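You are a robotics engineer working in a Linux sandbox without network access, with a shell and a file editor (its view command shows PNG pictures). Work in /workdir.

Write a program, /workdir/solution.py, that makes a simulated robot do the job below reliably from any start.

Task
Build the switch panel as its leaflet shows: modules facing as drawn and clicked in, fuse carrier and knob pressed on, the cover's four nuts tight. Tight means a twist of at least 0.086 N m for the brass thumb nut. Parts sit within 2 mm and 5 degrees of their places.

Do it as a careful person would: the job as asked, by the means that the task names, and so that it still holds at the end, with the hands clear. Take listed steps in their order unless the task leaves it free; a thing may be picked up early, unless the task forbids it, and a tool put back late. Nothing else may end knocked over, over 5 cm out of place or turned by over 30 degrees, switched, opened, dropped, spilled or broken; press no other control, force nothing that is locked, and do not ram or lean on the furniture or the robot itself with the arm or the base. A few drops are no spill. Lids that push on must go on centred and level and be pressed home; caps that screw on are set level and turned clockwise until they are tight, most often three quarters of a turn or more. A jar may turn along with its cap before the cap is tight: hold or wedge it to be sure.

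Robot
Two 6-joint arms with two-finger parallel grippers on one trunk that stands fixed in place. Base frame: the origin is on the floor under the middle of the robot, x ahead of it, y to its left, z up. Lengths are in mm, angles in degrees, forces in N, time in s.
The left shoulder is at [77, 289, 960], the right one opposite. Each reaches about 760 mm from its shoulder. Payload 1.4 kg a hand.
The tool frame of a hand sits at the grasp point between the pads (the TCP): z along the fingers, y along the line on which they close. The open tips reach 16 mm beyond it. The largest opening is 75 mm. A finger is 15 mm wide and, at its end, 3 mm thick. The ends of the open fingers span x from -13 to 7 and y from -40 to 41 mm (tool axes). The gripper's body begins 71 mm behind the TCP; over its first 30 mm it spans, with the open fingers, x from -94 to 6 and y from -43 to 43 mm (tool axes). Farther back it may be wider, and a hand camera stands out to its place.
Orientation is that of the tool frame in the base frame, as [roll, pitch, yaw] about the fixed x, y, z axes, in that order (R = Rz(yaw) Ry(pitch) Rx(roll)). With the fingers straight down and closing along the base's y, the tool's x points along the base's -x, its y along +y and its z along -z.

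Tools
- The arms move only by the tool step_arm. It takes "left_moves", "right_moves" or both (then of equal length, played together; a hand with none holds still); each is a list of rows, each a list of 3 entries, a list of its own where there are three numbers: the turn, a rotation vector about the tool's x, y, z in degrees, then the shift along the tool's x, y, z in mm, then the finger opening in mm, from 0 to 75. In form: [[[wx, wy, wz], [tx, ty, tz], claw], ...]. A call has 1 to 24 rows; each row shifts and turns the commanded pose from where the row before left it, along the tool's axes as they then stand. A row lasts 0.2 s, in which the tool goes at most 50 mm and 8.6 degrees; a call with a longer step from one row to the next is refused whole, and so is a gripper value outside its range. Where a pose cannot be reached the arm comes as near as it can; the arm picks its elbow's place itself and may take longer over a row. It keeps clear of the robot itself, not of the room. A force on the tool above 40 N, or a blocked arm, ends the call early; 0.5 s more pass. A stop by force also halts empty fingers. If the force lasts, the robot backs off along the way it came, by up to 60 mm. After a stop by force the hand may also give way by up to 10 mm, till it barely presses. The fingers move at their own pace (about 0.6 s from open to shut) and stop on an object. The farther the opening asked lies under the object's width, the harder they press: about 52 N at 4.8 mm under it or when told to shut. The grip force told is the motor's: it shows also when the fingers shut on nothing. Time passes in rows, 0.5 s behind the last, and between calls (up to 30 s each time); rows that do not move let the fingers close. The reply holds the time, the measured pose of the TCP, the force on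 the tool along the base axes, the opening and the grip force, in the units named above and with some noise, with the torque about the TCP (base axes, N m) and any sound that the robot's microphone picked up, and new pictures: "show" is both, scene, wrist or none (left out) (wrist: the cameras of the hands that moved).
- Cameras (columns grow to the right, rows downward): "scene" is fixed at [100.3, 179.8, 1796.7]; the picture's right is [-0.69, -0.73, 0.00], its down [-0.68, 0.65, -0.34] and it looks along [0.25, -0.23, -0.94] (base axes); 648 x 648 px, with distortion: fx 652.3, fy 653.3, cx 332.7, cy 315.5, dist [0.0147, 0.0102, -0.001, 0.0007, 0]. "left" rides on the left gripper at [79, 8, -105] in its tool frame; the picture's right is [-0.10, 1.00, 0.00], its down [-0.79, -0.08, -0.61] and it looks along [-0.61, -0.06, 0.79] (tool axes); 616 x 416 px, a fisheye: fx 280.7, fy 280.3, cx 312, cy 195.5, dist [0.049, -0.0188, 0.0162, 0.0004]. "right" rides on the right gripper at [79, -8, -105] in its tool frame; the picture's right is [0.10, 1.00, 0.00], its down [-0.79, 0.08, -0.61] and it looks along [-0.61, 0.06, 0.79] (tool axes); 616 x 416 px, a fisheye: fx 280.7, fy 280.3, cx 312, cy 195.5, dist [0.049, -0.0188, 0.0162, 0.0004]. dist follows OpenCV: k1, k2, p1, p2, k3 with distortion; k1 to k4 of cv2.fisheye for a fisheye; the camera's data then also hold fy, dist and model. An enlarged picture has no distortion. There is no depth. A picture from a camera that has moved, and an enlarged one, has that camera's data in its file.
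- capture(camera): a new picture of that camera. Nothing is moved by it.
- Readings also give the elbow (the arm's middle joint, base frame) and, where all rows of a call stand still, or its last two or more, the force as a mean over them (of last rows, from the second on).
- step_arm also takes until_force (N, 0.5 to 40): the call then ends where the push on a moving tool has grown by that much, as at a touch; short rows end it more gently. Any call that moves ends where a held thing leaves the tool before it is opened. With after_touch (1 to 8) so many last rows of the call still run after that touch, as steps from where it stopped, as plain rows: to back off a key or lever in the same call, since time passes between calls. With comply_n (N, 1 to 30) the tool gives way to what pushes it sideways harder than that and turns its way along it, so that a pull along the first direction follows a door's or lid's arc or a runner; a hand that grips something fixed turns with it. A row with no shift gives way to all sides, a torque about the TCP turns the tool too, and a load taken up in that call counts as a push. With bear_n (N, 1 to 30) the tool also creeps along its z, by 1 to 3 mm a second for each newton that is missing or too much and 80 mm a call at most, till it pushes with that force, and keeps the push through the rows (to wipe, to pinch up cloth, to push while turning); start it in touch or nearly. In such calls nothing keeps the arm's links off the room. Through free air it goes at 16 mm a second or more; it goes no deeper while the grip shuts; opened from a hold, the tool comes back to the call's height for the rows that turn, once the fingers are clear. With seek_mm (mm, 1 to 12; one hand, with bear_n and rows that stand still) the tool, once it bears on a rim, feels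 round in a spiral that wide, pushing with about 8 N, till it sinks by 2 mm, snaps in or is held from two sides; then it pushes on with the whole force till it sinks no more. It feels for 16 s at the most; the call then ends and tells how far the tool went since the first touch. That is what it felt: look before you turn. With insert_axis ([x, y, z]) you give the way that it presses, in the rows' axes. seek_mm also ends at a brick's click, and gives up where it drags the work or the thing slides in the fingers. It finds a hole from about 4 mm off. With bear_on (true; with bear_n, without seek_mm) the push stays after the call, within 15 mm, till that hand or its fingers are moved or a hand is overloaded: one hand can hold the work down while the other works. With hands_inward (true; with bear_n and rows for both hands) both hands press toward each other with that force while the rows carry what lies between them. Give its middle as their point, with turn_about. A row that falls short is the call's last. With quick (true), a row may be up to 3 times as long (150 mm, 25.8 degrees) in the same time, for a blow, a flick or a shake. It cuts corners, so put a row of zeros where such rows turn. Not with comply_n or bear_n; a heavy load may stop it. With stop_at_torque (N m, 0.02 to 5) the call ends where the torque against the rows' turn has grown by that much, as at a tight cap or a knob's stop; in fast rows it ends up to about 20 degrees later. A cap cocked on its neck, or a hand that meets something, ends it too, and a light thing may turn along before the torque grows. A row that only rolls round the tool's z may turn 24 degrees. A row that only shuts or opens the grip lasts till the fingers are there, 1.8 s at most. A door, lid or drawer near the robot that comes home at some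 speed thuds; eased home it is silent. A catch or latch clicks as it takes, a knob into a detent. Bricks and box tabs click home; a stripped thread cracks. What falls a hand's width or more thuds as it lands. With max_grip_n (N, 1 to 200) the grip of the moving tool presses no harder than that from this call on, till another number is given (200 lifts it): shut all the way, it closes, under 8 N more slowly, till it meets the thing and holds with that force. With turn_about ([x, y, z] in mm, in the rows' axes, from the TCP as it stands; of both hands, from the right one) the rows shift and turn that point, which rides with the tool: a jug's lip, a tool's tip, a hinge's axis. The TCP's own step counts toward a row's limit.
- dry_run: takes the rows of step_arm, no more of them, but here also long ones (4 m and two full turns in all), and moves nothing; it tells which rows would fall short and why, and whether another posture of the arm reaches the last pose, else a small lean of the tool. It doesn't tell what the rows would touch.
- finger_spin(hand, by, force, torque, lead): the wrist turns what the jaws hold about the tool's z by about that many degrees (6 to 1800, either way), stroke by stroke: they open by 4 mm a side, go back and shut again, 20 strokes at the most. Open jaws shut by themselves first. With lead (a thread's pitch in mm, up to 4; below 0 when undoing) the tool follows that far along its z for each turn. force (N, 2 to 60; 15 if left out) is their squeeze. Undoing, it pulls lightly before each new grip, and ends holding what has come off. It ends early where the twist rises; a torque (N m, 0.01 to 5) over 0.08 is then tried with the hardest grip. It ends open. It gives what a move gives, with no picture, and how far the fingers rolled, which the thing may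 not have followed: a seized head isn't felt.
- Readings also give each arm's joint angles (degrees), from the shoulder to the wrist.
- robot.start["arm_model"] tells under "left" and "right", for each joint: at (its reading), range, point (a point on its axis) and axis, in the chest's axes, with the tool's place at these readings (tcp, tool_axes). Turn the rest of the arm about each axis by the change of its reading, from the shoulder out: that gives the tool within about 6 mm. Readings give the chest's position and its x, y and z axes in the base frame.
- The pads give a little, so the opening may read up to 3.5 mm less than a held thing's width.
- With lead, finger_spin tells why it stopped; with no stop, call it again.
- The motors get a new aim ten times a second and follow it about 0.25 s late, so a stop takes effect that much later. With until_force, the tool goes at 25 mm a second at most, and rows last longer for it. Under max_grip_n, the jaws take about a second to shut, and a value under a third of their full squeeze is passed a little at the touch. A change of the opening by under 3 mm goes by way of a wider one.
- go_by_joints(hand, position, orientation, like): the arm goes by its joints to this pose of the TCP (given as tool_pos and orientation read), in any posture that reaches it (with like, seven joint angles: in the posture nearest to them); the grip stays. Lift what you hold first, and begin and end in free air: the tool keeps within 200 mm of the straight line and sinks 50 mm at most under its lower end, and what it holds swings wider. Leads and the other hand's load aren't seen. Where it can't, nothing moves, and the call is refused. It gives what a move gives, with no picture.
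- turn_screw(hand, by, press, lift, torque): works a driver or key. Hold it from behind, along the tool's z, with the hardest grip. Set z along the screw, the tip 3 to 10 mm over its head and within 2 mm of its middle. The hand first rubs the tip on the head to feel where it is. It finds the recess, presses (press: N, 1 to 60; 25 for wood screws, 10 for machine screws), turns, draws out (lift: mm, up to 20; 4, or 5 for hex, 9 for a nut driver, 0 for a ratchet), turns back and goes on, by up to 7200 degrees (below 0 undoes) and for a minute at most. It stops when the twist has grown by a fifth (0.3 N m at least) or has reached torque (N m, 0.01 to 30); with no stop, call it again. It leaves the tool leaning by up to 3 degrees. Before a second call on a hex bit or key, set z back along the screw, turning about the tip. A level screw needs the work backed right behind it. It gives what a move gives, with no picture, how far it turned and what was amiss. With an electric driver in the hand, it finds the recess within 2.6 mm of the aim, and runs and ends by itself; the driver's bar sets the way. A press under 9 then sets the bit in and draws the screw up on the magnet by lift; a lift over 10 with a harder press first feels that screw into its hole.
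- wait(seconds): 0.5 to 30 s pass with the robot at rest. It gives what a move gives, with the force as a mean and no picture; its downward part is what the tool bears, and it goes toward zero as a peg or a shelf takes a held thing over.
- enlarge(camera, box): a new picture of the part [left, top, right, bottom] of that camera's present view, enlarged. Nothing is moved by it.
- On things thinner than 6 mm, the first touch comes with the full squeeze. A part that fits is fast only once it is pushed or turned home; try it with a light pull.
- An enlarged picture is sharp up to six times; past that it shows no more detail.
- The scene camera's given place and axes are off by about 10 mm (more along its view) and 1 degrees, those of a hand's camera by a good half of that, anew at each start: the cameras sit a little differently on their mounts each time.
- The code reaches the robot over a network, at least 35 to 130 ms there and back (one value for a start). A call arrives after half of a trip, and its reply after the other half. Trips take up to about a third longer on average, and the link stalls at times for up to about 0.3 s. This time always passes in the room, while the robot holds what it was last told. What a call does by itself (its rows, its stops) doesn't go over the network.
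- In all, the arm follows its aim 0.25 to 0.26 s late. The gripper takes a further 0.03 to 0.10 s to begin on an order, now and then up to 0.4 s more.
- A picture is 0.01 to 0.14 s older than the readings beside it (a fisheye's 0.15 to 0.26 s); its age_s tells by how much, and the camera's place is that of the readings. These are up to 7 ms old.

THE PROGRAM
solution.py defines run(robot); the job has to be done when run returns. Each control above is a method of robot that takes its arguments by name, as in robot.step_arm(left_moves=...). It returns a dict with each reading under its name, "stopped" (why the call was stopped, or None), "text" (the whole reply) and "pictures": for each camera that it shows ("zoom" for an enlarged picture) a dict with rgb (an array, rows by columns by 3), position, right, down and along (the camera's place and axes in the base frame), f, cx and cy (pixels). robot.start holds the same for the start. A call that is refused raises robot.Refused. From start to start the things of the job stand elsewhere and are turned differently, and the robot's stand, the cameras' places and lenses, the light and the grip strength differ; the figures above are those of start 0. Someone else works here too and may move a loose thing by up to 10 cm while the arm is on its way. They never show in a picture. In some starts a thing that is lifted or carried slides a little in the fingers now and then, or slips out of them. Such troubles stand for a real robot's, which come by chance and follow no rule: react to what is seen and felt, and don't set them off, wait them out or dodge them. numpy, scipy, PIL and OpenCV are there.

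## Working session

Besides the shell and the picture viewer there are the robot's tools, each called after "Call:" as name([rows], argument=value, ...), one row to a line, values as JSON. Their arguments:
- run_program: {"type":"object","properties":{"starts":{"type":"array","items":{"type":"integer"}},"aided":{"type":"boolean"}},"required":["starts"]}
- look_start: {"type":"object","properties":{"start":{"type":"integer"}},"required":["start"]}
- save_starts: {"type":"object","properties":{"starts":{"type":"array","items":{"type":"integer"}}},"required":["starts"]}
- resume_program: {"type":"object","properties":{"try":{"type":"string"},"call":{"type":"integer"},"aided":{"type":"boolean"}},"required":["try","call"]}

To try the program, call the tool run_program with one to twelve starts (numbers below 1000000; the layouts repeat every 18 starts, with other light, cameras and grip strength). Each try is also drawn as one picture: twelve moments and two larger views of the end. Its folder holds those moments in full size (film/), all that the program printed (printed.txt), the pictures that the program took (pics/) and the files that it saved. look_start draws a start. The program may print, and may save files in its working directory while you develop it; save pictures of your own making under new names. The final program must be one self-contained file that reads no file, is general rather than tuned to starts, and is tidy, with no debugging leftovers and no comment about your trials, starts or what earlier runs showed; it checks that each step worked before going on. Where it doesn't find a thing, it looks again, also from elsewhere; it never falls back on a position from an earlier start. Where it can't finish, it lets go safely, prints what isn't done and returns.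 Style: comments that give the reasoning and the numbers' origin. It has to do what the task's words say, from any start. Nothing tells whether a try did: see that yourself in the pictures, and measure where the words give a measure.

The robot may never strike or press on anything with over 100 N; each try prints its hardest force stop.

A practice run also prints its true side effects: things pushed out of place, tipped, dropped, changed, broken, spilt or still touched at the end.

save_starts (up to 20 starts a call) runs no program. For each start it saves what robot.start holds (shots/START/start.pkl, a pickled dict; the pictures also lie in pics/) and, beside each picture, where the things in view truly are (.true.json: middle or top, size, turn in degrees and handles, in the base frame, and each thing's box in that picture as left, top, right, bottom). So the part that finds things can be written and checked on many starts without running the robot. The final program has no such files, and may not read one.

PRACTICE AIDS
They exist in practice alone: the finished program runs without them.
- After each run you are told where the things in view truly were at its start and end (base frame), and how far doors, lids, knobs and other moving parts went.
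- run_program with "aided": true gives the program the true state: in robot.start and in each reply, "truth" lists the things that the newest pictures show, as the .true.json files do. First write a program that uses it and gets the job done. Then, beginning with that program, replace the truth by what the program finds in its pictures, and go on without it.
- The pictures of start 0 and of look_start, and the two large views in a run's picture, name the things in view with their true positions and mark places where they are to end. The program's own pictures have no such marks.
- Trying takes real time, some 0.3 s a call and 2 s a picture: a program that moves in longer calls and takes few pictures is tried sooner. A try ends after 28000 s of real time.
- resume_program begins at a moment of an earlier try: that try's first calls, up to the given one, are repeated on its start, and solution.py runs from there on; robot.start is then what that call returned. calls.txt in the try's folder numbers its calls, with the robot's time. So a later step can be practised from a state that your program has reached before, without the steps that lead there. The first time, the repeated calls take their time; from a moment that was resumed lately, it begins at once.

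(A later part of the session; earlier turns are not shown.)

Call:
run_program(starts=[42,43,44,45,46,47,48,49,50,51,52,53], aided=true)

```text
start 42: the program ran to its end; ended at 2595 s after 1096 calls; force stops 0; side effects: none; picture: runs/034_start42/film.png
truly, at the start (base frame, mm): yellow switch panel base middle [474.0, -18.0, 770.0], turned -90.0 degrees; brown cover plate middle [495.0, 320.0, 754.0], turned 0.0 degrees; grey fuse base middle [406.0, -378.0, 755.0], turned 22.0 degrees; red pilot lamp module middle [350.0, -380.0, 756.0], turned 143.0 degrees; rocker switch middle [647.0, -271.0, 758.0], turned 139.0 degrees; rocker switch middle [542.0, -467.0, 758.0], turned 141.0 degrees; rocker switch middle [687.0, -371.0, 758.0], turned 44.0 degrees; rocker switch middle [588.0, -386.0, 758.0], turned -98.0 degrees; dimmer module middle [341.0, -16.0, 760.0], turned -60.0 degrees; black usb module middle [493.0, -302.0, 755.0], turned -173.0 degrees; three-pin socket module middle [344.0, -158.0, 755.0], turned 2.0 degrees; three-pin socket module middle [351.0, -312.0, 755.0], turned -86.0 degrees; three-pin socket module middle [463.0, -208.0, 755.0], turned 80.0 degrees; blue fuse carrier middle [374.0, -235.0, 751.0], turned 157.0 degrees; black dimmer knob middle [335.0, -483.0, 747.0], turned -176.0 degrees; brass thumb nut middle [342.0, -99.0, 747.0], turned -163.0 degrees
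truly, at the end (base frame, mm): yellow switch panel base middle [474.0, -18.0, 770.0], turned -90.0 degrees; brown cover plate middle [495.0, 320.0, 754.0], turned 0.0 degrees; grey fuse base middle [510.0, 54.0, 783.0], turned 90.0 degrees; red pilot lamp module middle [350.0, -380.0, 756.0], turned 143.0 degrees; rocker switch middle [647.0, -271.0, 758.0], turned 139.0 degrees; rocker switch middle [542.0, -467.0, 758.0], turned 141.0 degrees; rocker switch middle [687.0, -371.0, 758.0], turned 44.0 degrees; rocker switch middle [442.0, -49.0, 785.0], turned -174.0 degrees; dimmer module middle [341.0, -16.0, 760.0], turned -60.0 degrees; black usb module middle [493.0, -302.0, 755.0], turned -173.0 degrees; three-pin socket module middle [344.0, -158.0, 755.0], turned 2.0 degrees; three-pin socket module middle [351.0, -312.0, 755.0], turned -86.0 degrees; three-pin socket module middle [463.0, -208.0, 755.0], turned 80.0 degrees; blue fuse carrier middle [374.0, -235.0, 751.0], turned 157.0 degrees; black dimmer knob middle [476.0, -350.0, 747.0], turned -71.0 degrees; brass thumb nut middle [342.0, -99.0, 747.0], turned -163.0 degrees

start 43: the program ran to its end; ended at 1843 s after 956 calls; force stops 0; side effects: none; picture: runs/034_start43/film.png
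truly, at the start (base frame, mm): yellow switch panel base middle [530.0, 24.0, 770.0], turned -91.0 degrees; brown cover plate middle [621.0, 373.0, 754.0], turned -1.0 degrees; grey fuse base middle [633.0, -330.0, 755.0], turned 177.0 degrees; red pilot lamp module middle [392.0, -192.0, 756.0], turned -89.0 degrees; rocker switch middle [492.0, -348.0, 758.0], turned -179.0 degrees; rocker switch middle [698.0, -231.0, 758.0], turned -30.0 degrees; rocker switch middle [576.0, -218.0, 758.0], turned 163.0 degrees; rocker switch middle [582.0, -404.0, 758.0], turned 180.0 degrees; dimmer module middle [493.0, -167.0, 760.0], turned 90.0 degrees; black usb module middle [390.0, -55.0, 755.0], turned 177.0 degrees; three-pin socket module middle [426.0, -413.0, 755.0], turned 55.0 degrees; three-pin socket module middle [510.0, -268.0, 755.0], turned -139.0 degrees; three-pin socket module middle [701.0, -392.0, 755.0], turned 99.0 degrees; blue fuse carrier middle [691.0, -296.0, 751.0], turned -97.0 degrees; black dimmer knob middle [419.0, -328.0, 747.0], turned 58.0 degrees; brass thumb nut middle [383.0, 48.0, 747.0], turned 48.0 degrees
truly, at the end (base frame, mm): yellow switch panel base middle [530.0, 24.0, 770.0], turned -91.0 degrees; brown cover plate middle [621.0, 373.0, 754.0], turned -1.0 degrees; grey fuse base middle [633.0, -330.0, 755.0], turned 177.0 degrees; red pilot lamp module middle [568.0, 72.0, 784.0], turned 89.0 degrees; rocker switch middle [568.0, 50.0, 786.0], turned -91.0 degrees; rocker switch middle [698.0, -231.0, 758.0], turned -30.0 degrees; rocker switch middle [570.0, -221.0, 758.0], turned 156.0 degrees; rocker switch middle [582.0, -404.0, 758.0], turned 180.0 degrees; dimmer module middle [565.0, -52.0, 788.0], turned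 -92.0 degrees; black usb module middle [390.0, -55.0, 755.0], turned 177.0 degrees; three-pin socket module middle [426.0, -413.0, 755.0], turned 55.0 degrees; three-pin socket module middle [510.0, -268.0, 755.0], turned -139.0 degrees; three-pin socket module middle [701.0, -392.0, 755.0], turned 99.0 degrees; blue fuse carrier middle [493.0, 223.0, 751.0], turned 0.0 degrees; black dimmer knob middle [419.0, -328.0, 747.0], turned 58.0 degrees; brass thumb nut middle [383.0, 48.0, 747.0], turned 48.0 degrees

start 44: the program ran to its end; ended at 2958 s after 1674 calls; force stops 0; side effects: none; picture: runs/034_start44/film.png
truly, at the start (base frame, mm): yellow switch panel base middle [532.0, 40.0, 770.0], turned -92.0 degrees; brown cover plate middle [558.0, 365.0, 754.0], turned 1.0 degrees; grey fuse base middle [640.0, -210.0, 755.0], turned 88.0 degrees; red pilot lamp module middle [407.0, -419.0, 756.0], turned -82.0 degrees; rocker switch middle [458.0, -162.0, 758.0], turned -153.0 degrees; rocker switch middle [595.0, -390.0, 758.0], turned 140.0 degrees; rocker switch middle [554.0, -320.0, 758.0], turned -81.0 degrees; rocker switch middle [575.0, -263.0, 758.0], turned 15.0 degrees; dimmer module middle [398.0, -109.0, 760.0], turned -96.0 degrees; black usb module middle [391.0, -278.0, 755.0], turned -155.0 degrees; three-pin socket module middle [400.0, -39.0, 755.0], turned 178.0 degrees; three-pin socket module middle [476.0, -369.0, 755.0], turned 153.0 degrees; three-pin socket module middle [485.0, -257.0, 755.0], turned -3.0 degrees; blue fuse carrier middle [748.0, -369.0, 751.0], turned 64.0 degrees; black dimmer knob middle [741.0, -268.0, 747.0], turned -108.0 degrees; brass thumb nut middle [510.0, 217.0, 747.0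], turned 140.0 degrees
truly, at the end (base frame, mm): yellow switch panel base middle [521.0, 49.0, 770.0], turned -87.0 degrees; brown cover plate middle [558.0, 365.0, 754.0], turned 1.0 degrees; grey fuse base middle [554.0, 123.0, 783.0], turned 93.0 degrees; red pilot lamp module middle [398.0, -419.0, 757.0], turned -86.0 degrees; rocker switch middle [556.0, 78.0, 786.0], turned -87.0 degrees; rocker switch middle [595.0, -390.0, 758.0], turned 140.0 degrees; rocker switch middle [621.0, -324.0, 758.0], turned -82.0 degrees; rocker switch middle [577.0, -261.0, 758.0], turned 14.0 degrees; dimmer module middle [401.0, -107.0, 760.0], turned -96.0 degrees; black usb module middle [391.0, -278.0, 755.0], turned -155.0 degrees; three-pin socket module middle [400.0, -39.0, 755.0], turned 178.0 degrees; three-pin socket module middle [476.0, -378.0, 755.0], turned 159.0 degrees; three-pin socket module middle [474.0, -246.0, 755.0], turned 16.0 degrees; blue fuse carrier middle [748.0, -369.0, 751.0], turned 64.0 degrees; black dimmer knob middle [390.0, 35.0, 747.0], turned 60.0 degrees; brass thumb nut middle [405.0, 99.0, 747.0], turned -30.0 degrees

start 45: the program ran to its end; ended at 3916 s after 1722 calls; force stops 0; side effects: none; picture: runs/034_start45/film.png
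truly, at the start (base frame, mm): yellow switch panel base middle [383.0, -6.0, 770.0], turned -87.0 degrees; brown cover plate middle [403.0, 315.0, 754.0], turned -5.0 degrees; grey fuse base middle [548.0, -478.0, 755.0], turned -81.0 degrees; red pilot lamp module middle [364.0, -196.0, 756.0], turned -82.0 degrees; rocker switch middle [367.0, -284.0, 758.0], turned 95.0 degrees; rocker switch middle [457.0, -347.0, 758.0], turned 101.0 degrees; rocker switch middle [568.0, -387.0, 758.0], turned 120.0 degrees; rocker switch middle [442.0, -200.0, 758.0], turned -68.0 degrees; dimmer module middle [490.0, -413.0, 760.0], turned -43.0 degrees; black usb module middle [277.0, -293.0, 755.0], turned -107.0 degrees; three-pin socket module middle [441.0, -286.0, 755.0], turned -59.0 degrees; three-pin socket module middle [348.0, -406.0, 755.0], turned -122.0 degrees; three-pin socket module middle [553.0, -289.0, 755.0], turned 10.0 degrees; blue fuse carrier middle [243.0, -171.0, 751.0], turned 144.0 degrees; black dimmer knob middle [287.0, -446.0, 747.0], turned -9.0 degrees; brass thumb nut middle [259.0, 76.0, 747.0], turned -16.0 degrees
truly, at the end (base frame, mm): yellow switch panel base middle [383.0, -6.0, 770.0], turned -87.0 degrees; brown cover plate middle [403.0, 315.0, 754.0], turned -5.0 degrees; grey fuse base middle [548.0, -478.0, 755.0], turned -81.0 degrees; red pilot lamp module middle [364.0, -196.0, 756.0], turned -82.0 degrees; rocker switch middle [367.0, -284.0, 758.0], turned 95.0 degrees; rocker switch middle [457.0, -347.0, 758.0], turned 101.0 degrees; rocker switch middle [568.0, -387.0, 758.0], turned 120.0 degrees; rocker switch middle [442.0, -200.0, 758.0], turned -68.0 degrees; dimmer module middle [490.0, -413.0, 760.0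], turned -43.0 degrees; black usb module middle [277.0, -293.0, 755.0], turned -107.0 degrees; three-pin socket module middle [441.0, -286.0, 755.0], turned -59.0 degrees; three-pin socket module middle [348.0, -406.0, 755.0], turned -122.0 degrees; three-pin socket module middle [553.0, -289.0, 755.0], turned 10.0 degrees; blue fuse carrier middle [341.0, 54.0, 774.0], turned 3.0 degrees; black dimmer knob middle [287.0, -446.0, 747.0], turned -9.0 degrees; brass thumb nut middle [259.0, 76.0, 747.0], turned -16.0 degrees

start 46: the program ran to its end; ended at 3198 s after 1365 calls; force stops 0; side effects: sb switch on the floor; sb knob on the floor; picture: runs/034_start46/film.png
truly, at the start (base frame, mm): yellow switch panel base middle [488.0, 42.0, 770.0], turned -90.0 degrees; brown cover plate middle [522.0, 356.0, 754.0], turned -2.0 degrees; grey fuse base middle [431.0, -430.0, 755.0], turned -62.0 degrees; red pilot lamp module middle [438.0, -314.0, 756.0], turned -81.0 degrees; rocker switch middle [516.0, -266.0, 758.0], turned 120.0 degrees; rocker switch middle [501.0, -332.0, 758.0], turned -148.0 degrees; rocker switch middle [607.0, -329.0, 758.0], turned 156.0 degrees; rocker switch middle [700.0, -339.0, 758.0], turned 117.0 degrees; dimmer module middle [464.0, -175.0, 760.0], turned -58.0 degrees; black usb module middle [361.0, -286.0, 755.0], turned -52.0 degrees; three-pin socket module middle [369.0, -177.0, 755.0], turned 100.0 degrees; three-pin socket module middle [338.0, -416.0, 755.0], turned 52.0 degrees; three-pin socket module middle [543.0, -150.0, 755.0], turned 91.0 degrees; blue fuse carrier middle [428.0, -374.0, 751.0], turned 128.0 degrees; black dimmer knob middle [705.0, -219.0, 747.0], turned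 -145.0 degrees; brass thumb nut middle [328.0, 49.0, 747.0], turned 145.0 degrees
truly, at the end (base frame, mm): yellow switch panel base middle [488.0, 41.0, 770.0], turned -89.0 degrees; brown cover plate middle [522.0, 356.0, 754.0], turned -2.0 degrees; grey fuse base middle [524.0, 113.0, 783.0], turned 91.0 degrees; red pilot lamp module middle [438.0, -314.0, 756.0], turned -81.0 degrees; rocker switch middle [516.0, -266.0, 758.0], turned 120.0 degrees; rocker switch middle [611.0, 258.0, 11.0], turned -8.0 degrees; rocker switch middle [607.0, -329.0, 758.0], turned 156.0 degrees; rocker switch middle [700.0, -339.0, 758.0], turned 117.0 degrees; dimmer module middle [464.0, -175.0, 760.0], turned -58.0 degrees; black usb module middle [361.0, -286.0, 755.0], turned -47.0 degrees; three-pin socket module middle [369.0, -177.0, 755.0], turned 100.0 degrees; three-pin socket module middle [338.0, -416.0, 755.0], turned 52.0 degrees; three-pin socket module middle [543.0, -150.0, 755.0], turned 91.0 degrees; blue fuse carrier middle [428.0, -374.0, 751.0], turned 128.0 degrees; black dimmer knob middle [551.0, -932.0, 7.0], turned 92.0 degrees; brass thumb nut middle [328.0, 49.0, 747.0], turned 145.0 degrees

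start 47: the program ran to its end; ended at 2248 s after 944 calls; force stops 0; side effects: none; picture: runs/034_start47/film.png
truly, at the start (base frame, mm): yellow switch panel base middle [427.0, 40.0, 770.0], turned -86.0 degrees; brown cover plate middle [462.0, 369.0, 754.0], turned -4.0 degrees; grey fuse base middle [476.0, -229.0, 755.0], turned -105.0 degrees; red pilot lamp module middle [299.0, -389.0, 756.0], turned -22.0 degrees; rocker switch middle [295.0, -288.0, 758.0], turned -35.0 degrees; rocker switch middle [628.0, -259.0, 758.0], turned -176.0 degrees; rocker switch middle [403.0, -425.0, 758.0], turned -105.0 degrees; rocker switch middle [637.0, -360.0, 758.0], turned -81.0 degrees; dimmer module middle [283.0, -12.0, 760.0], turned -98.0 degrees; black usb module middle [369.0, -349.0, 755.0], turned -11.0 degrees; three-pin socket module middle [330.0, -197.0, 755.0], turned -163.0 degrees; three-pin socket module middle [447.0, -169.0, 755.0], turned 93.0 degrees; three-pin socket module middle [558.0, -267.0, 755.0], turned 173.0 degrees; blue fuse carrier middle [591.0, -411.0, 751.0], turned -33.0 degrees; black dimmer knob middle [522.0, -340.0, 747.0], turned 72.0 degrees; brass thumb nut middle [385.0, 244.0, 747.0], turned -173.0 degrees
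truly, at the end (base frame, mm): yellow switch panel base middle [427.0, 40.0, 770.0], turned -86.0 degrees; brown cover plate middle [462.0, 369.0, 754.0], turned -4.0 degrees; grey fuse base middle [476.0, -229.0, 755.0], turned -105.0 degrees; rocker switch middle [295.0, -288.0, 758.0], turned -35.0 degrees; rocker switch middle [628.0, -259.0, 758.0], turned -176.0 degrees; rocker switch middle [403.0, -425.0, 758.0], turned -105.0 degrees; rocker switch middle [637.0, -360.0, 758.0], turned -81.0 degrees; dimmer module middle [283.0, -12.0, 760.0], turned -98.0 degrees; black usb module middle [369.0, -349.0, 755.0], turned -11.0 degrees; three-pin socket module middle [330.0, -197.0, 755.0], turned -163.0 degrees; three-pin socket module middle [447.0, -169.0, 755.0], turned 93.0 degrees; three-pin socket module middle [558.0, -267.0, 755.0], turned 173.0 degrees; blue fuse carrier middle [450.0, -285.0, 748.0], turned 114.0 degrees; black dimmer knob middle [522.0, -340.0, 747.0], turned 72.0 degrees; brass thumb nut middle [385.0, 244.0, 747.0], turned -173.0 degrees; brass thumb nut middle [277.0, 54.0, 747.0], turned -32.0 degrees

start 48: the program ran to its end; ended at 4296 s after 2335 calls; force stops 0; side effects: none; picture: runs/034_start48/film.png
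truly, at the start (base frame, mm): yellow switch panel base middle [470.0, 37.0, 770.0], turned -90.0 degrees; brown cover plate middle [524.0, 373.0, 754.0], turned -4.0 degrees; grey fuse base middle [381.0, -432.0, 755.0], turned 83.0 degrees; red pilot lamp module middle [422.0, -140.0, 756.0], turned 73.0 degrees; rocker switch middle [628.0, -359.0, 758.0], turned -73.0 degrees; rocker switch middle [670.0, -214.0, 758.0], turned 71.0 degrees; rocker switch middle [538.0, -209.0, 758.0], turned 83.0 degrees; rocker switch middle [556.0, -411.0, 758.0], turned -90.0 degrees; dimmer module middle [332.0, -92.0, 760.0], turned -12.0 degrees; black usb module middle [361.0, -360.0, 755.0], turned 29.0 degrees; three-pin socket module middle [398.0, -216.0, 755.0], turned 66.0 degrees; three-pin socket module middle [334.0, -9.0, 755.0], turned 40.0 degrees; three-pin socket module middle [509.0, -334.0, 755.0], turned -20.0 degrees; blue fuse carrier middle [468.0, -191.0, 751.0], turned -14.0 degrees; black dimmer knob middle [548.0, -139.0, 747.0], turned -42.0 degrees; brass thumb nut middle [360.0, 188.0, 747.0], turned 119.0 degrees
truly, at the end (base frame, mm): yellow switch panel base middle [470.0, 37.0, 770.0], turned -90.0 degrees; brown cover plate middle [524.0, 373.0, 754.0], turned -4.0 degrees; grey fuse base middle [507.0, 109.0, 783.0], turned 90.0 degrees; red pilot lamp module middle [422.0, -140.0, 756.0], turned 73.0 degrees; rocker switch middle [336.0, -457.0, 758.0], turned -15.0 degrees; rocker switch middle [670.0, -214.0, 758.0], turned 71.0 degrees; rocker switch middle [538.0, -209.0, 758.0], turned 83.0 degrees; rocker switch middle [507.0, 64.0, 786.0], turned -90.0 degrees; dimmer module middle [332.0, -92.0, 760.0], turned -12.0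 degrees; black usb module middle [359.0, -359.0, 755.0], turned 30.0 degrees; three-pin socket module middle [352.0, -239.0, 755.0], turned 61.0 degrees; three-pin socket module middle [226.0, 79.0, 67.0], turned 166.0 degrees; three-pin socket module middle [509.0, -335.0, 755.0], turned -22.0 degrees; blue fuse carrier middle [468.0, -191.0, 751.0], turned -13.0 degrees; black dimmer knob middle [342.0, 251.0, 747.0], turned -137.0 degrees; brass thumb nut middle [360.0, 188.0, 747.0], turned 119.0 degrees

start 49: the program ran to its end; ended at 3039 s after 1275 calls; force stops 0; side effects: none; picture: runs/034_start49/film.png
truly, at the start (base frame, mm): yellow switch panel base middle [379.0, 17.0, 770.0], turned -89.0 degrees; brown cover plate middle [432.0, 364.0, 754.0], turned -2.0 degrees; grey fuse base middle [603.0, -264.0, 755.0], turned -173.0 degrees; red pilot lamp module middle [339.0, -420.0, 756.0], turned -118.0 degrees; rocker switch middle [570.0, -394.0, 758.0], turned -83.0 degrees; rocker switch middle [500.0, -324.0, 758.0], turned -86.0 degrees; rocker switch middle [485.0, -234.0, 758.0], turned -157.0 degrees; rocker switch middle [458.0, -367.0, 758.0], turned -101.0 degrees; dimmer module middle [333.0, -181.0, 760.0], turned -100.0 degrees; black usb module middle [275.0, -282.0, 755.0], turned -87.0 degrees; three-pin socket module middle [251.0, -210.0, 755.0], turned -3.0 degrees; three-pin socket module middle [295.0, -347.0, 755.0], turned -10.0 degrees; three-pin socket module middle [249.0, -122.0, 755.0], turned -85.0 degrees; blue fuse carrier middle [396.0, -181.0, 751.0], turned -121.0 degrees; black dimmer knob middle [340.0, -253.0, 747.0], turned -159.0 degrees; brass thumb nut middle [247.0, 39.0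, 747.0], turned -12.0 degrees
truly, at the end (base frame, mm): yellow switch panel base middle [379.0, 17.0, 770.0], turned -89.0 degrees; brown cover plate middle [432.0, 364.0, 754.0], turned -2.0 degrees; grey fuse base middle [603.0, -264.0, 755.0], turned -173.0 degrees; red pilot lamp module middle [417.0, -177.0, 762.0], turned 67.0 degrees; rocker switch middle [570.0, -394.0, 758.0], turned -83.0 degrees; rocker switch middle [500.0, -324.0, 758.0], turned -86.0 degrees; rocker switch middle [485.0, -234.0, 758.0], turned -157.0 degrees; rocker switch middle [458.0, -367.0, 758.0], turned -101.0 degrees; dimmer module middle [333.0, -181.0, 760.0], turned -100.0 degrees; black usb module middle [275.0, -282.0, 755.0], turned -87.0 degrees; three-pin socket module middle [251.0, -210.0, 755.0], turned -3.0 degrees; three-pin socket module middle [293.0, -346.0, 755.0], turned -7.0 degrees; three-pin socket module middle [249.0, -122.0, 755.0], turned -85.0 degrees; blue fuse carrier middle [381.0, -165.0, 751.0], turned 68.0 degrees; black dimmer knob middle [340.0, -253.0, 747.0], turned -159.0 degrees; brass thumb nut middle [247.0, 39.0, 747.0], turned -12.0 degrees

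start 50: the program ran to its end; ended at 3870 s after 1673 calls; force stops 0; side effects: none; picture: runs/034_start50/film.png
truly, at the start (base frame, mm): yellow switch panel base middle [446.0, 143.0, 770.0], turned -74.0 degrees; brown cover plate middle [560.0, 463.0, 754.0], turned 1.0 degrees; grey fuse base middle [538.0, -211.0, 755.0], turned 94.0 degrees; red pilot lamp module middle [623.0, -242.0, 756.0], turned 100.0 degrees; rocker switch middle [365.0, -289.0, 758.0], turned -118.0 degrees; rocker switch middle [617.0, -325.0, 758.0], turned 99.0 degrees; rocker switch middle [621.0, -149.0, 758.0], turned 100.0 degrees; rocker switch middle [459.0, -164.0, 758.0], turned 154.0 degrees; dimmer module middle [537.0, -318.0, 760.0], turned -96.0 degrees; black usb module middle [381.0, -168.0, 755.0], turned -93.0 degrees; three-pin socket module middle [453.0, -95.0, 755.0], turned -1.0 degrees; three-pin socket module middle [437.0, -250.0, 755.0], turned -170.0 degrees; three-pin socket module middle [534.0, -126.0, 755.0], turned -102.0 degrees; blue fuse carrier middle [688.0, -287.0, 751.0], turned 96.0 degrees; black dimmer knob middle [424.0, -334.0, 747.0], turned 38.0 degrees; brass thumb nut middle [318.0, 386.0, 747.0], turned -53.0 degrees
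truly, at the end (base frame, mm): yellow switch panel base middle [446.0, 143.0, 770.0], turned -74.0 degrees; brown cover plate middle [560.0, 463.0, 754.0], turned 1.0 degrees; grey fuse base middle [462.0, 222.0, 783.0], turned -73.0 degrees; red pilot lamp module middle [623.0, -242.0, 756.0], turned 100.0 degrees; rocker switch middle [365.0, -289.0, 758.0], turned -118.0 degrees; rocker switch middle [617.0, -325.0, 758.0], turned 99.0 degrees; rocker switch middle [621.0, -149.0, 758.0], turned 100.0 degrees; rocker switch middle [474.0, 179.0, 786.0], turned -74.0 degrees; dimmer module middle [537.0, -318.0, 760.0], turned -96.0 degrees; black usb module middle [377.0, -168.0, 755.0], turned -96.0 degrees; three-pin socket module middle [453.0, -95.0, 755.0], turned -1.0 degrees; three-pin socket module middle [437.0, -250.0, 755.0], turned -169.0 degrees; three-pin socket module middle [534.0, -126.0, 755.0], turned -102.0 degrees; blue fuse carrier middle [688.0, -287.0, 751.0], turned 96.0 degrees; brass thumb nut middle [318.0, 386.0, 747.0], turned -53.0 degrees; brass thumb nut middle [360.0, 342.0, 747.0], turned 167.0 degrees

start 51: the program ran to its end; ended at 2935 s after 1523 calls; force stops 0; side effects: sb dimmer on the floor; picture: runs/034_start51/film.png
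truly, at the start (base frame, mm): yellow switch panel base middle [520.0, 37.0, 770.0], turned -90.0 degrees; brown cover plate middle [536.0, 369.0, 754.0], turned -1.0 degrees; grey fuse base middle [540.0, -187.0, 755.0], turned 62.0 degrees; red pilot lamp module middle [649.0, -360.0, 756.0], turned -173.0 degrees; rocker switch middle [744.0, -335.0, 758.0], turned -23.0 degrees; rocker switch middle [642.0, -264.0, 758.0], turned 63.0 degrees; rocker switch middle [407.0, -344.0, 758.0], turned -106.0 degrees; rocker switch middle [575.0, -415.0, 758.0], turned 108.0 degrees; dimmer module middle [386.0, 6.0, 760.0], turned 163.0 degrees; black usb module middle [474.0, -187.0, 755.0], turned -83.0 degrees; three-pin socket module middle [433.0, -276.0, 755.0], turned -16.0 degrees; three-pin socket module middle [457.0, -405.0, 755.0], turned 175.0 degrees; three-pin socket module middle [393.0, -109.0, 755.0], turned 178.0 degrees; blue fuse carrier middle [551.0, -254.0, 751.0], turned 82.0 degrees; black dimmer knob middle [619.0, -158.0, 747.0], turned 94.0 degrees; brass thumb nut middle [434.0, 242.0, 747.0], turned 6.0 degrees
truly, at the end (base frame, mm): yellow switch panel base middle [520.0, 37.0, 770.0], turned -90.0 degrees; brown cover plate middle [536.0, 369.0, 754.0], turned -1.0 degrees; grey fuse base middle [541.0, -185.0, 755.0], turned 64.0 degrees; red pilot lamp module middle [557.0, 86.0, 784.0], turned -90.0 degrees; rocker switch middle [744.0, -335.0, 758.0], turned -23.0 degrees; rocker switch middle [642.0, -264.0, 758.0], turned 63.0 degrees; rocker switch middle [407.0, -343.0, 758.0], turned -107.0 degrees; rocker switch middle [575.0, -415.0, 758.0], turned 108.0 degrees; dimmer module middle [206.0, 319.0, 22.0], turned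 -14.0 degrees; black usb module middle [467.0, -176.0, 755.0], turned -83.0 degrees; three-pin socket module middle [430.0, -276.0, 755.0], turned -21.0 degrees; three-pin socket module middle [457.0, -405.0, 755.0], turned 175.0 degrees; three-pin socket module middle [393.0, -109.0, 755.0], turned 178.0 degrees; blue fuse carrier middle [374.0, -370.0, 751.0], turned 34.0 degrees; black dimmer knob middle [619.0, -158.0, 747.0], turned 94.0 degrees; brass thumb nut middle [434.0, 242.0, 747.0], turned 6.0 degrees

start 52: the program ran to its end; ended at 3342 s after 1362 calls; force stops 0; side effects: sb fuse base on the floor; picture: runs/034_start52/film.png
truly, at the start (base frame, mm): yellow switch panel base middle [433.0, 7.0, 770.0], turned -92.0 degrees; brown cover plate middle [480.0, 323.0, 754.0], turned 0.0 degrees; grey fuse base middle [313.0, -422.0, 755.0], turned -74.0 degrees; red pilot lamp module middle [307.0, -347.0, 756.0], turned -62.0 degrees; rocker switch middle [481.0, -358.0, 758.0], turned 179.0 degrees; rocker switch middle [382.0, -294.0, 758.0], turned 102.0 degrees; rocker switch middle [464.0, -426.0, 758.0], turned 73.0 degrees; rocker switch middle [537.0, -295.0, 758.0], turned 121.0 degrees; dimmer module middle [402.0, -188.0, 760.0], turned -107.0 degrees; black usb module middle [303.0, -140.0, 755.0], turned 175.0 degrees; three-pin socket module middle [330.0, -229.0, 755.0], turned 11.0 degrees; three-pin socket module middle [543.0, -412.0, 755.0], turned 4.0 degrees; three-pin socket module middle [450.0, -290.0, 755.0], turned -97.0 degrees; blue fuse carrier middle [594.0, -333.0, 751.0], turned -104.0 degrees; black dimmer knob middle [524.0, -213.0, 747.0], turned -59.0 degrees; brass thumb nut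 middle [296.0, -72.0, 747.0], turned 121.0 degrees
truly, at the end (base frame, mm): yellow switch panel base middle [433.0, 7.0, 770.0], turned -92.0 degrees; brown cover plate middle [480.0, 323.0, 754.0], turned 0.0 degrees; grey fuse base middle [286.0, 293.0, 10.0], turned 145.0 degrees; red pilot lamp module middle [307.0, -347.0, 756.0], turned -62.0 degrees; rocker switch middle [481.0, -358.0, 758.0], turned 179.0 degrees; rocker switch middle [382.0, -294.0, 758.0], turned 102.0 degrees; rocker switch middle [464.0, -426.0, 758.0], turned 73.0 degrees; rocker switch middle [537.0, -295.0, 758.0], turned 121.0 degrees; dimmer module middle [402.0, -188.0, 760.0], turned -107.0 degrees; black usb module middle [303.0, -140.0, 755.0], turned 175.0 degrees; three-pin socket module middle [330.0, -229.0, 755.0], turned 11.0 degrees; three-pin socket module middle [543.0, -412.0, 755.0], turned 4.0 degrees; three-pin socket module middle [450.0, -290.0, 755.0], turned -97.0 degrees; blue fuse carrier middle [594.0, -333.0, 751.0], turned -104.0 degrees; black dimmer knob middle [522.0, -214.0, 747.0], turned -59.0 degrees; brass thumb nut middle [325.0, -13.0, 747.0], turned 136.0 degrees

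start 53: the program ran to its end; ended at 2016 s after 1042 calls; force stops 0; side effects: none; picture: runs/034_start53/film.png
truly, at the start (base frame, mm): yellow switch panel base middle [370.0, 87.0, 770.0], turned -90.0 degrees; brown cover plate middle [393.0, 407.0, 754.0], turned 1.0 degrees; grey fuse base middle [424.0, -208.0, 755.0], turned -10.0 degrees; red pilot lamp module middle [244.0, -24.0, 756.0], turned 127.0 degrees; rocker switch middle [603.0, -348.0, 758.0], turned 106.0 degrees; rocker switch middle [428.0, -363.0, 758.0], turned 64.0 degrees; rocker switch middle [442.0, -103.0, 758.0], turned 46.0 degrees; rocker switch middle [565.0, -166.0, 758.0], turned -76.0 degrees; dimmer module middle [365.0, -217.0, 760.0], turned -84.0 degrees; black usb module middle [251.0, -264.0, 755.0], turned 49.0 degrees; three-pin socket module middle [227.0, 66.0, 755.0], turned -7.0 degrees; three-pin socket module middle [323.0, -134.0, 755.0], turned 29.0 degrees; three-pin socket module middle [487.0, -275.0, 755.0], turned 31.0 degrees; blue fuse carrier middle [553.0, -295.0, 751.0], turned 147.0 degrees; black dimmer knob middle [615.0, -237.0, 747.0], turned -2.0 degrees; brass thumb nut middle [259.0, 216.0, 747.0], turned 5.0 degrees
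truly, at the end (base frame, mm): yellow switch panel base middle [371.0, 88.0, 770.0], turned -90.0 degrees; brown cover plate middle [393.0, 407.0, 754.0], turned 1.0 degrees; grey fuse base middle [424.0, -208.0, 755.0], turned -10.0 degrees; red pilot lamp module middle [408.0, 137.0, 784.0], turned -91.0 degrees; rocker switch middle [603.0, -348.0, 758.0], turned 106.0 degrees; rocker switch middle [408.0, 114.0, 786.0], turned -90.0 degrees; rocker switch middle [442.0, -103.0, 758.0], turned 46.0 degrees; rocker switch middle [565.0, -166.0, 758.0], turned -76.0 degrees; dimmer module middle [408.0, 13.0, 788.0], turned -90.0 degrees; black usb module middle [251.0, -264.0, 755.0], turned 49.0 degrees; three-pin socket module middle [226.0, 66.0, 755.0], turned -8.0 degrees; three-pin socket module middle [323.0, -134.0, 755.0], turned 29.0 degrees; three-pin socket module middle [487.0, -275.0, 755.0], turned 31.0 degrees; blue fuse carrier middle [326.0, -321.0, 748.0], turned 77.0 degrees; black dimmer knob middle [615.0, -237.0, 747.0], turned -2.0 degrees; brass thumb nut middle [259.0, 216.0, 747.0], turned 5.0 degrees
```

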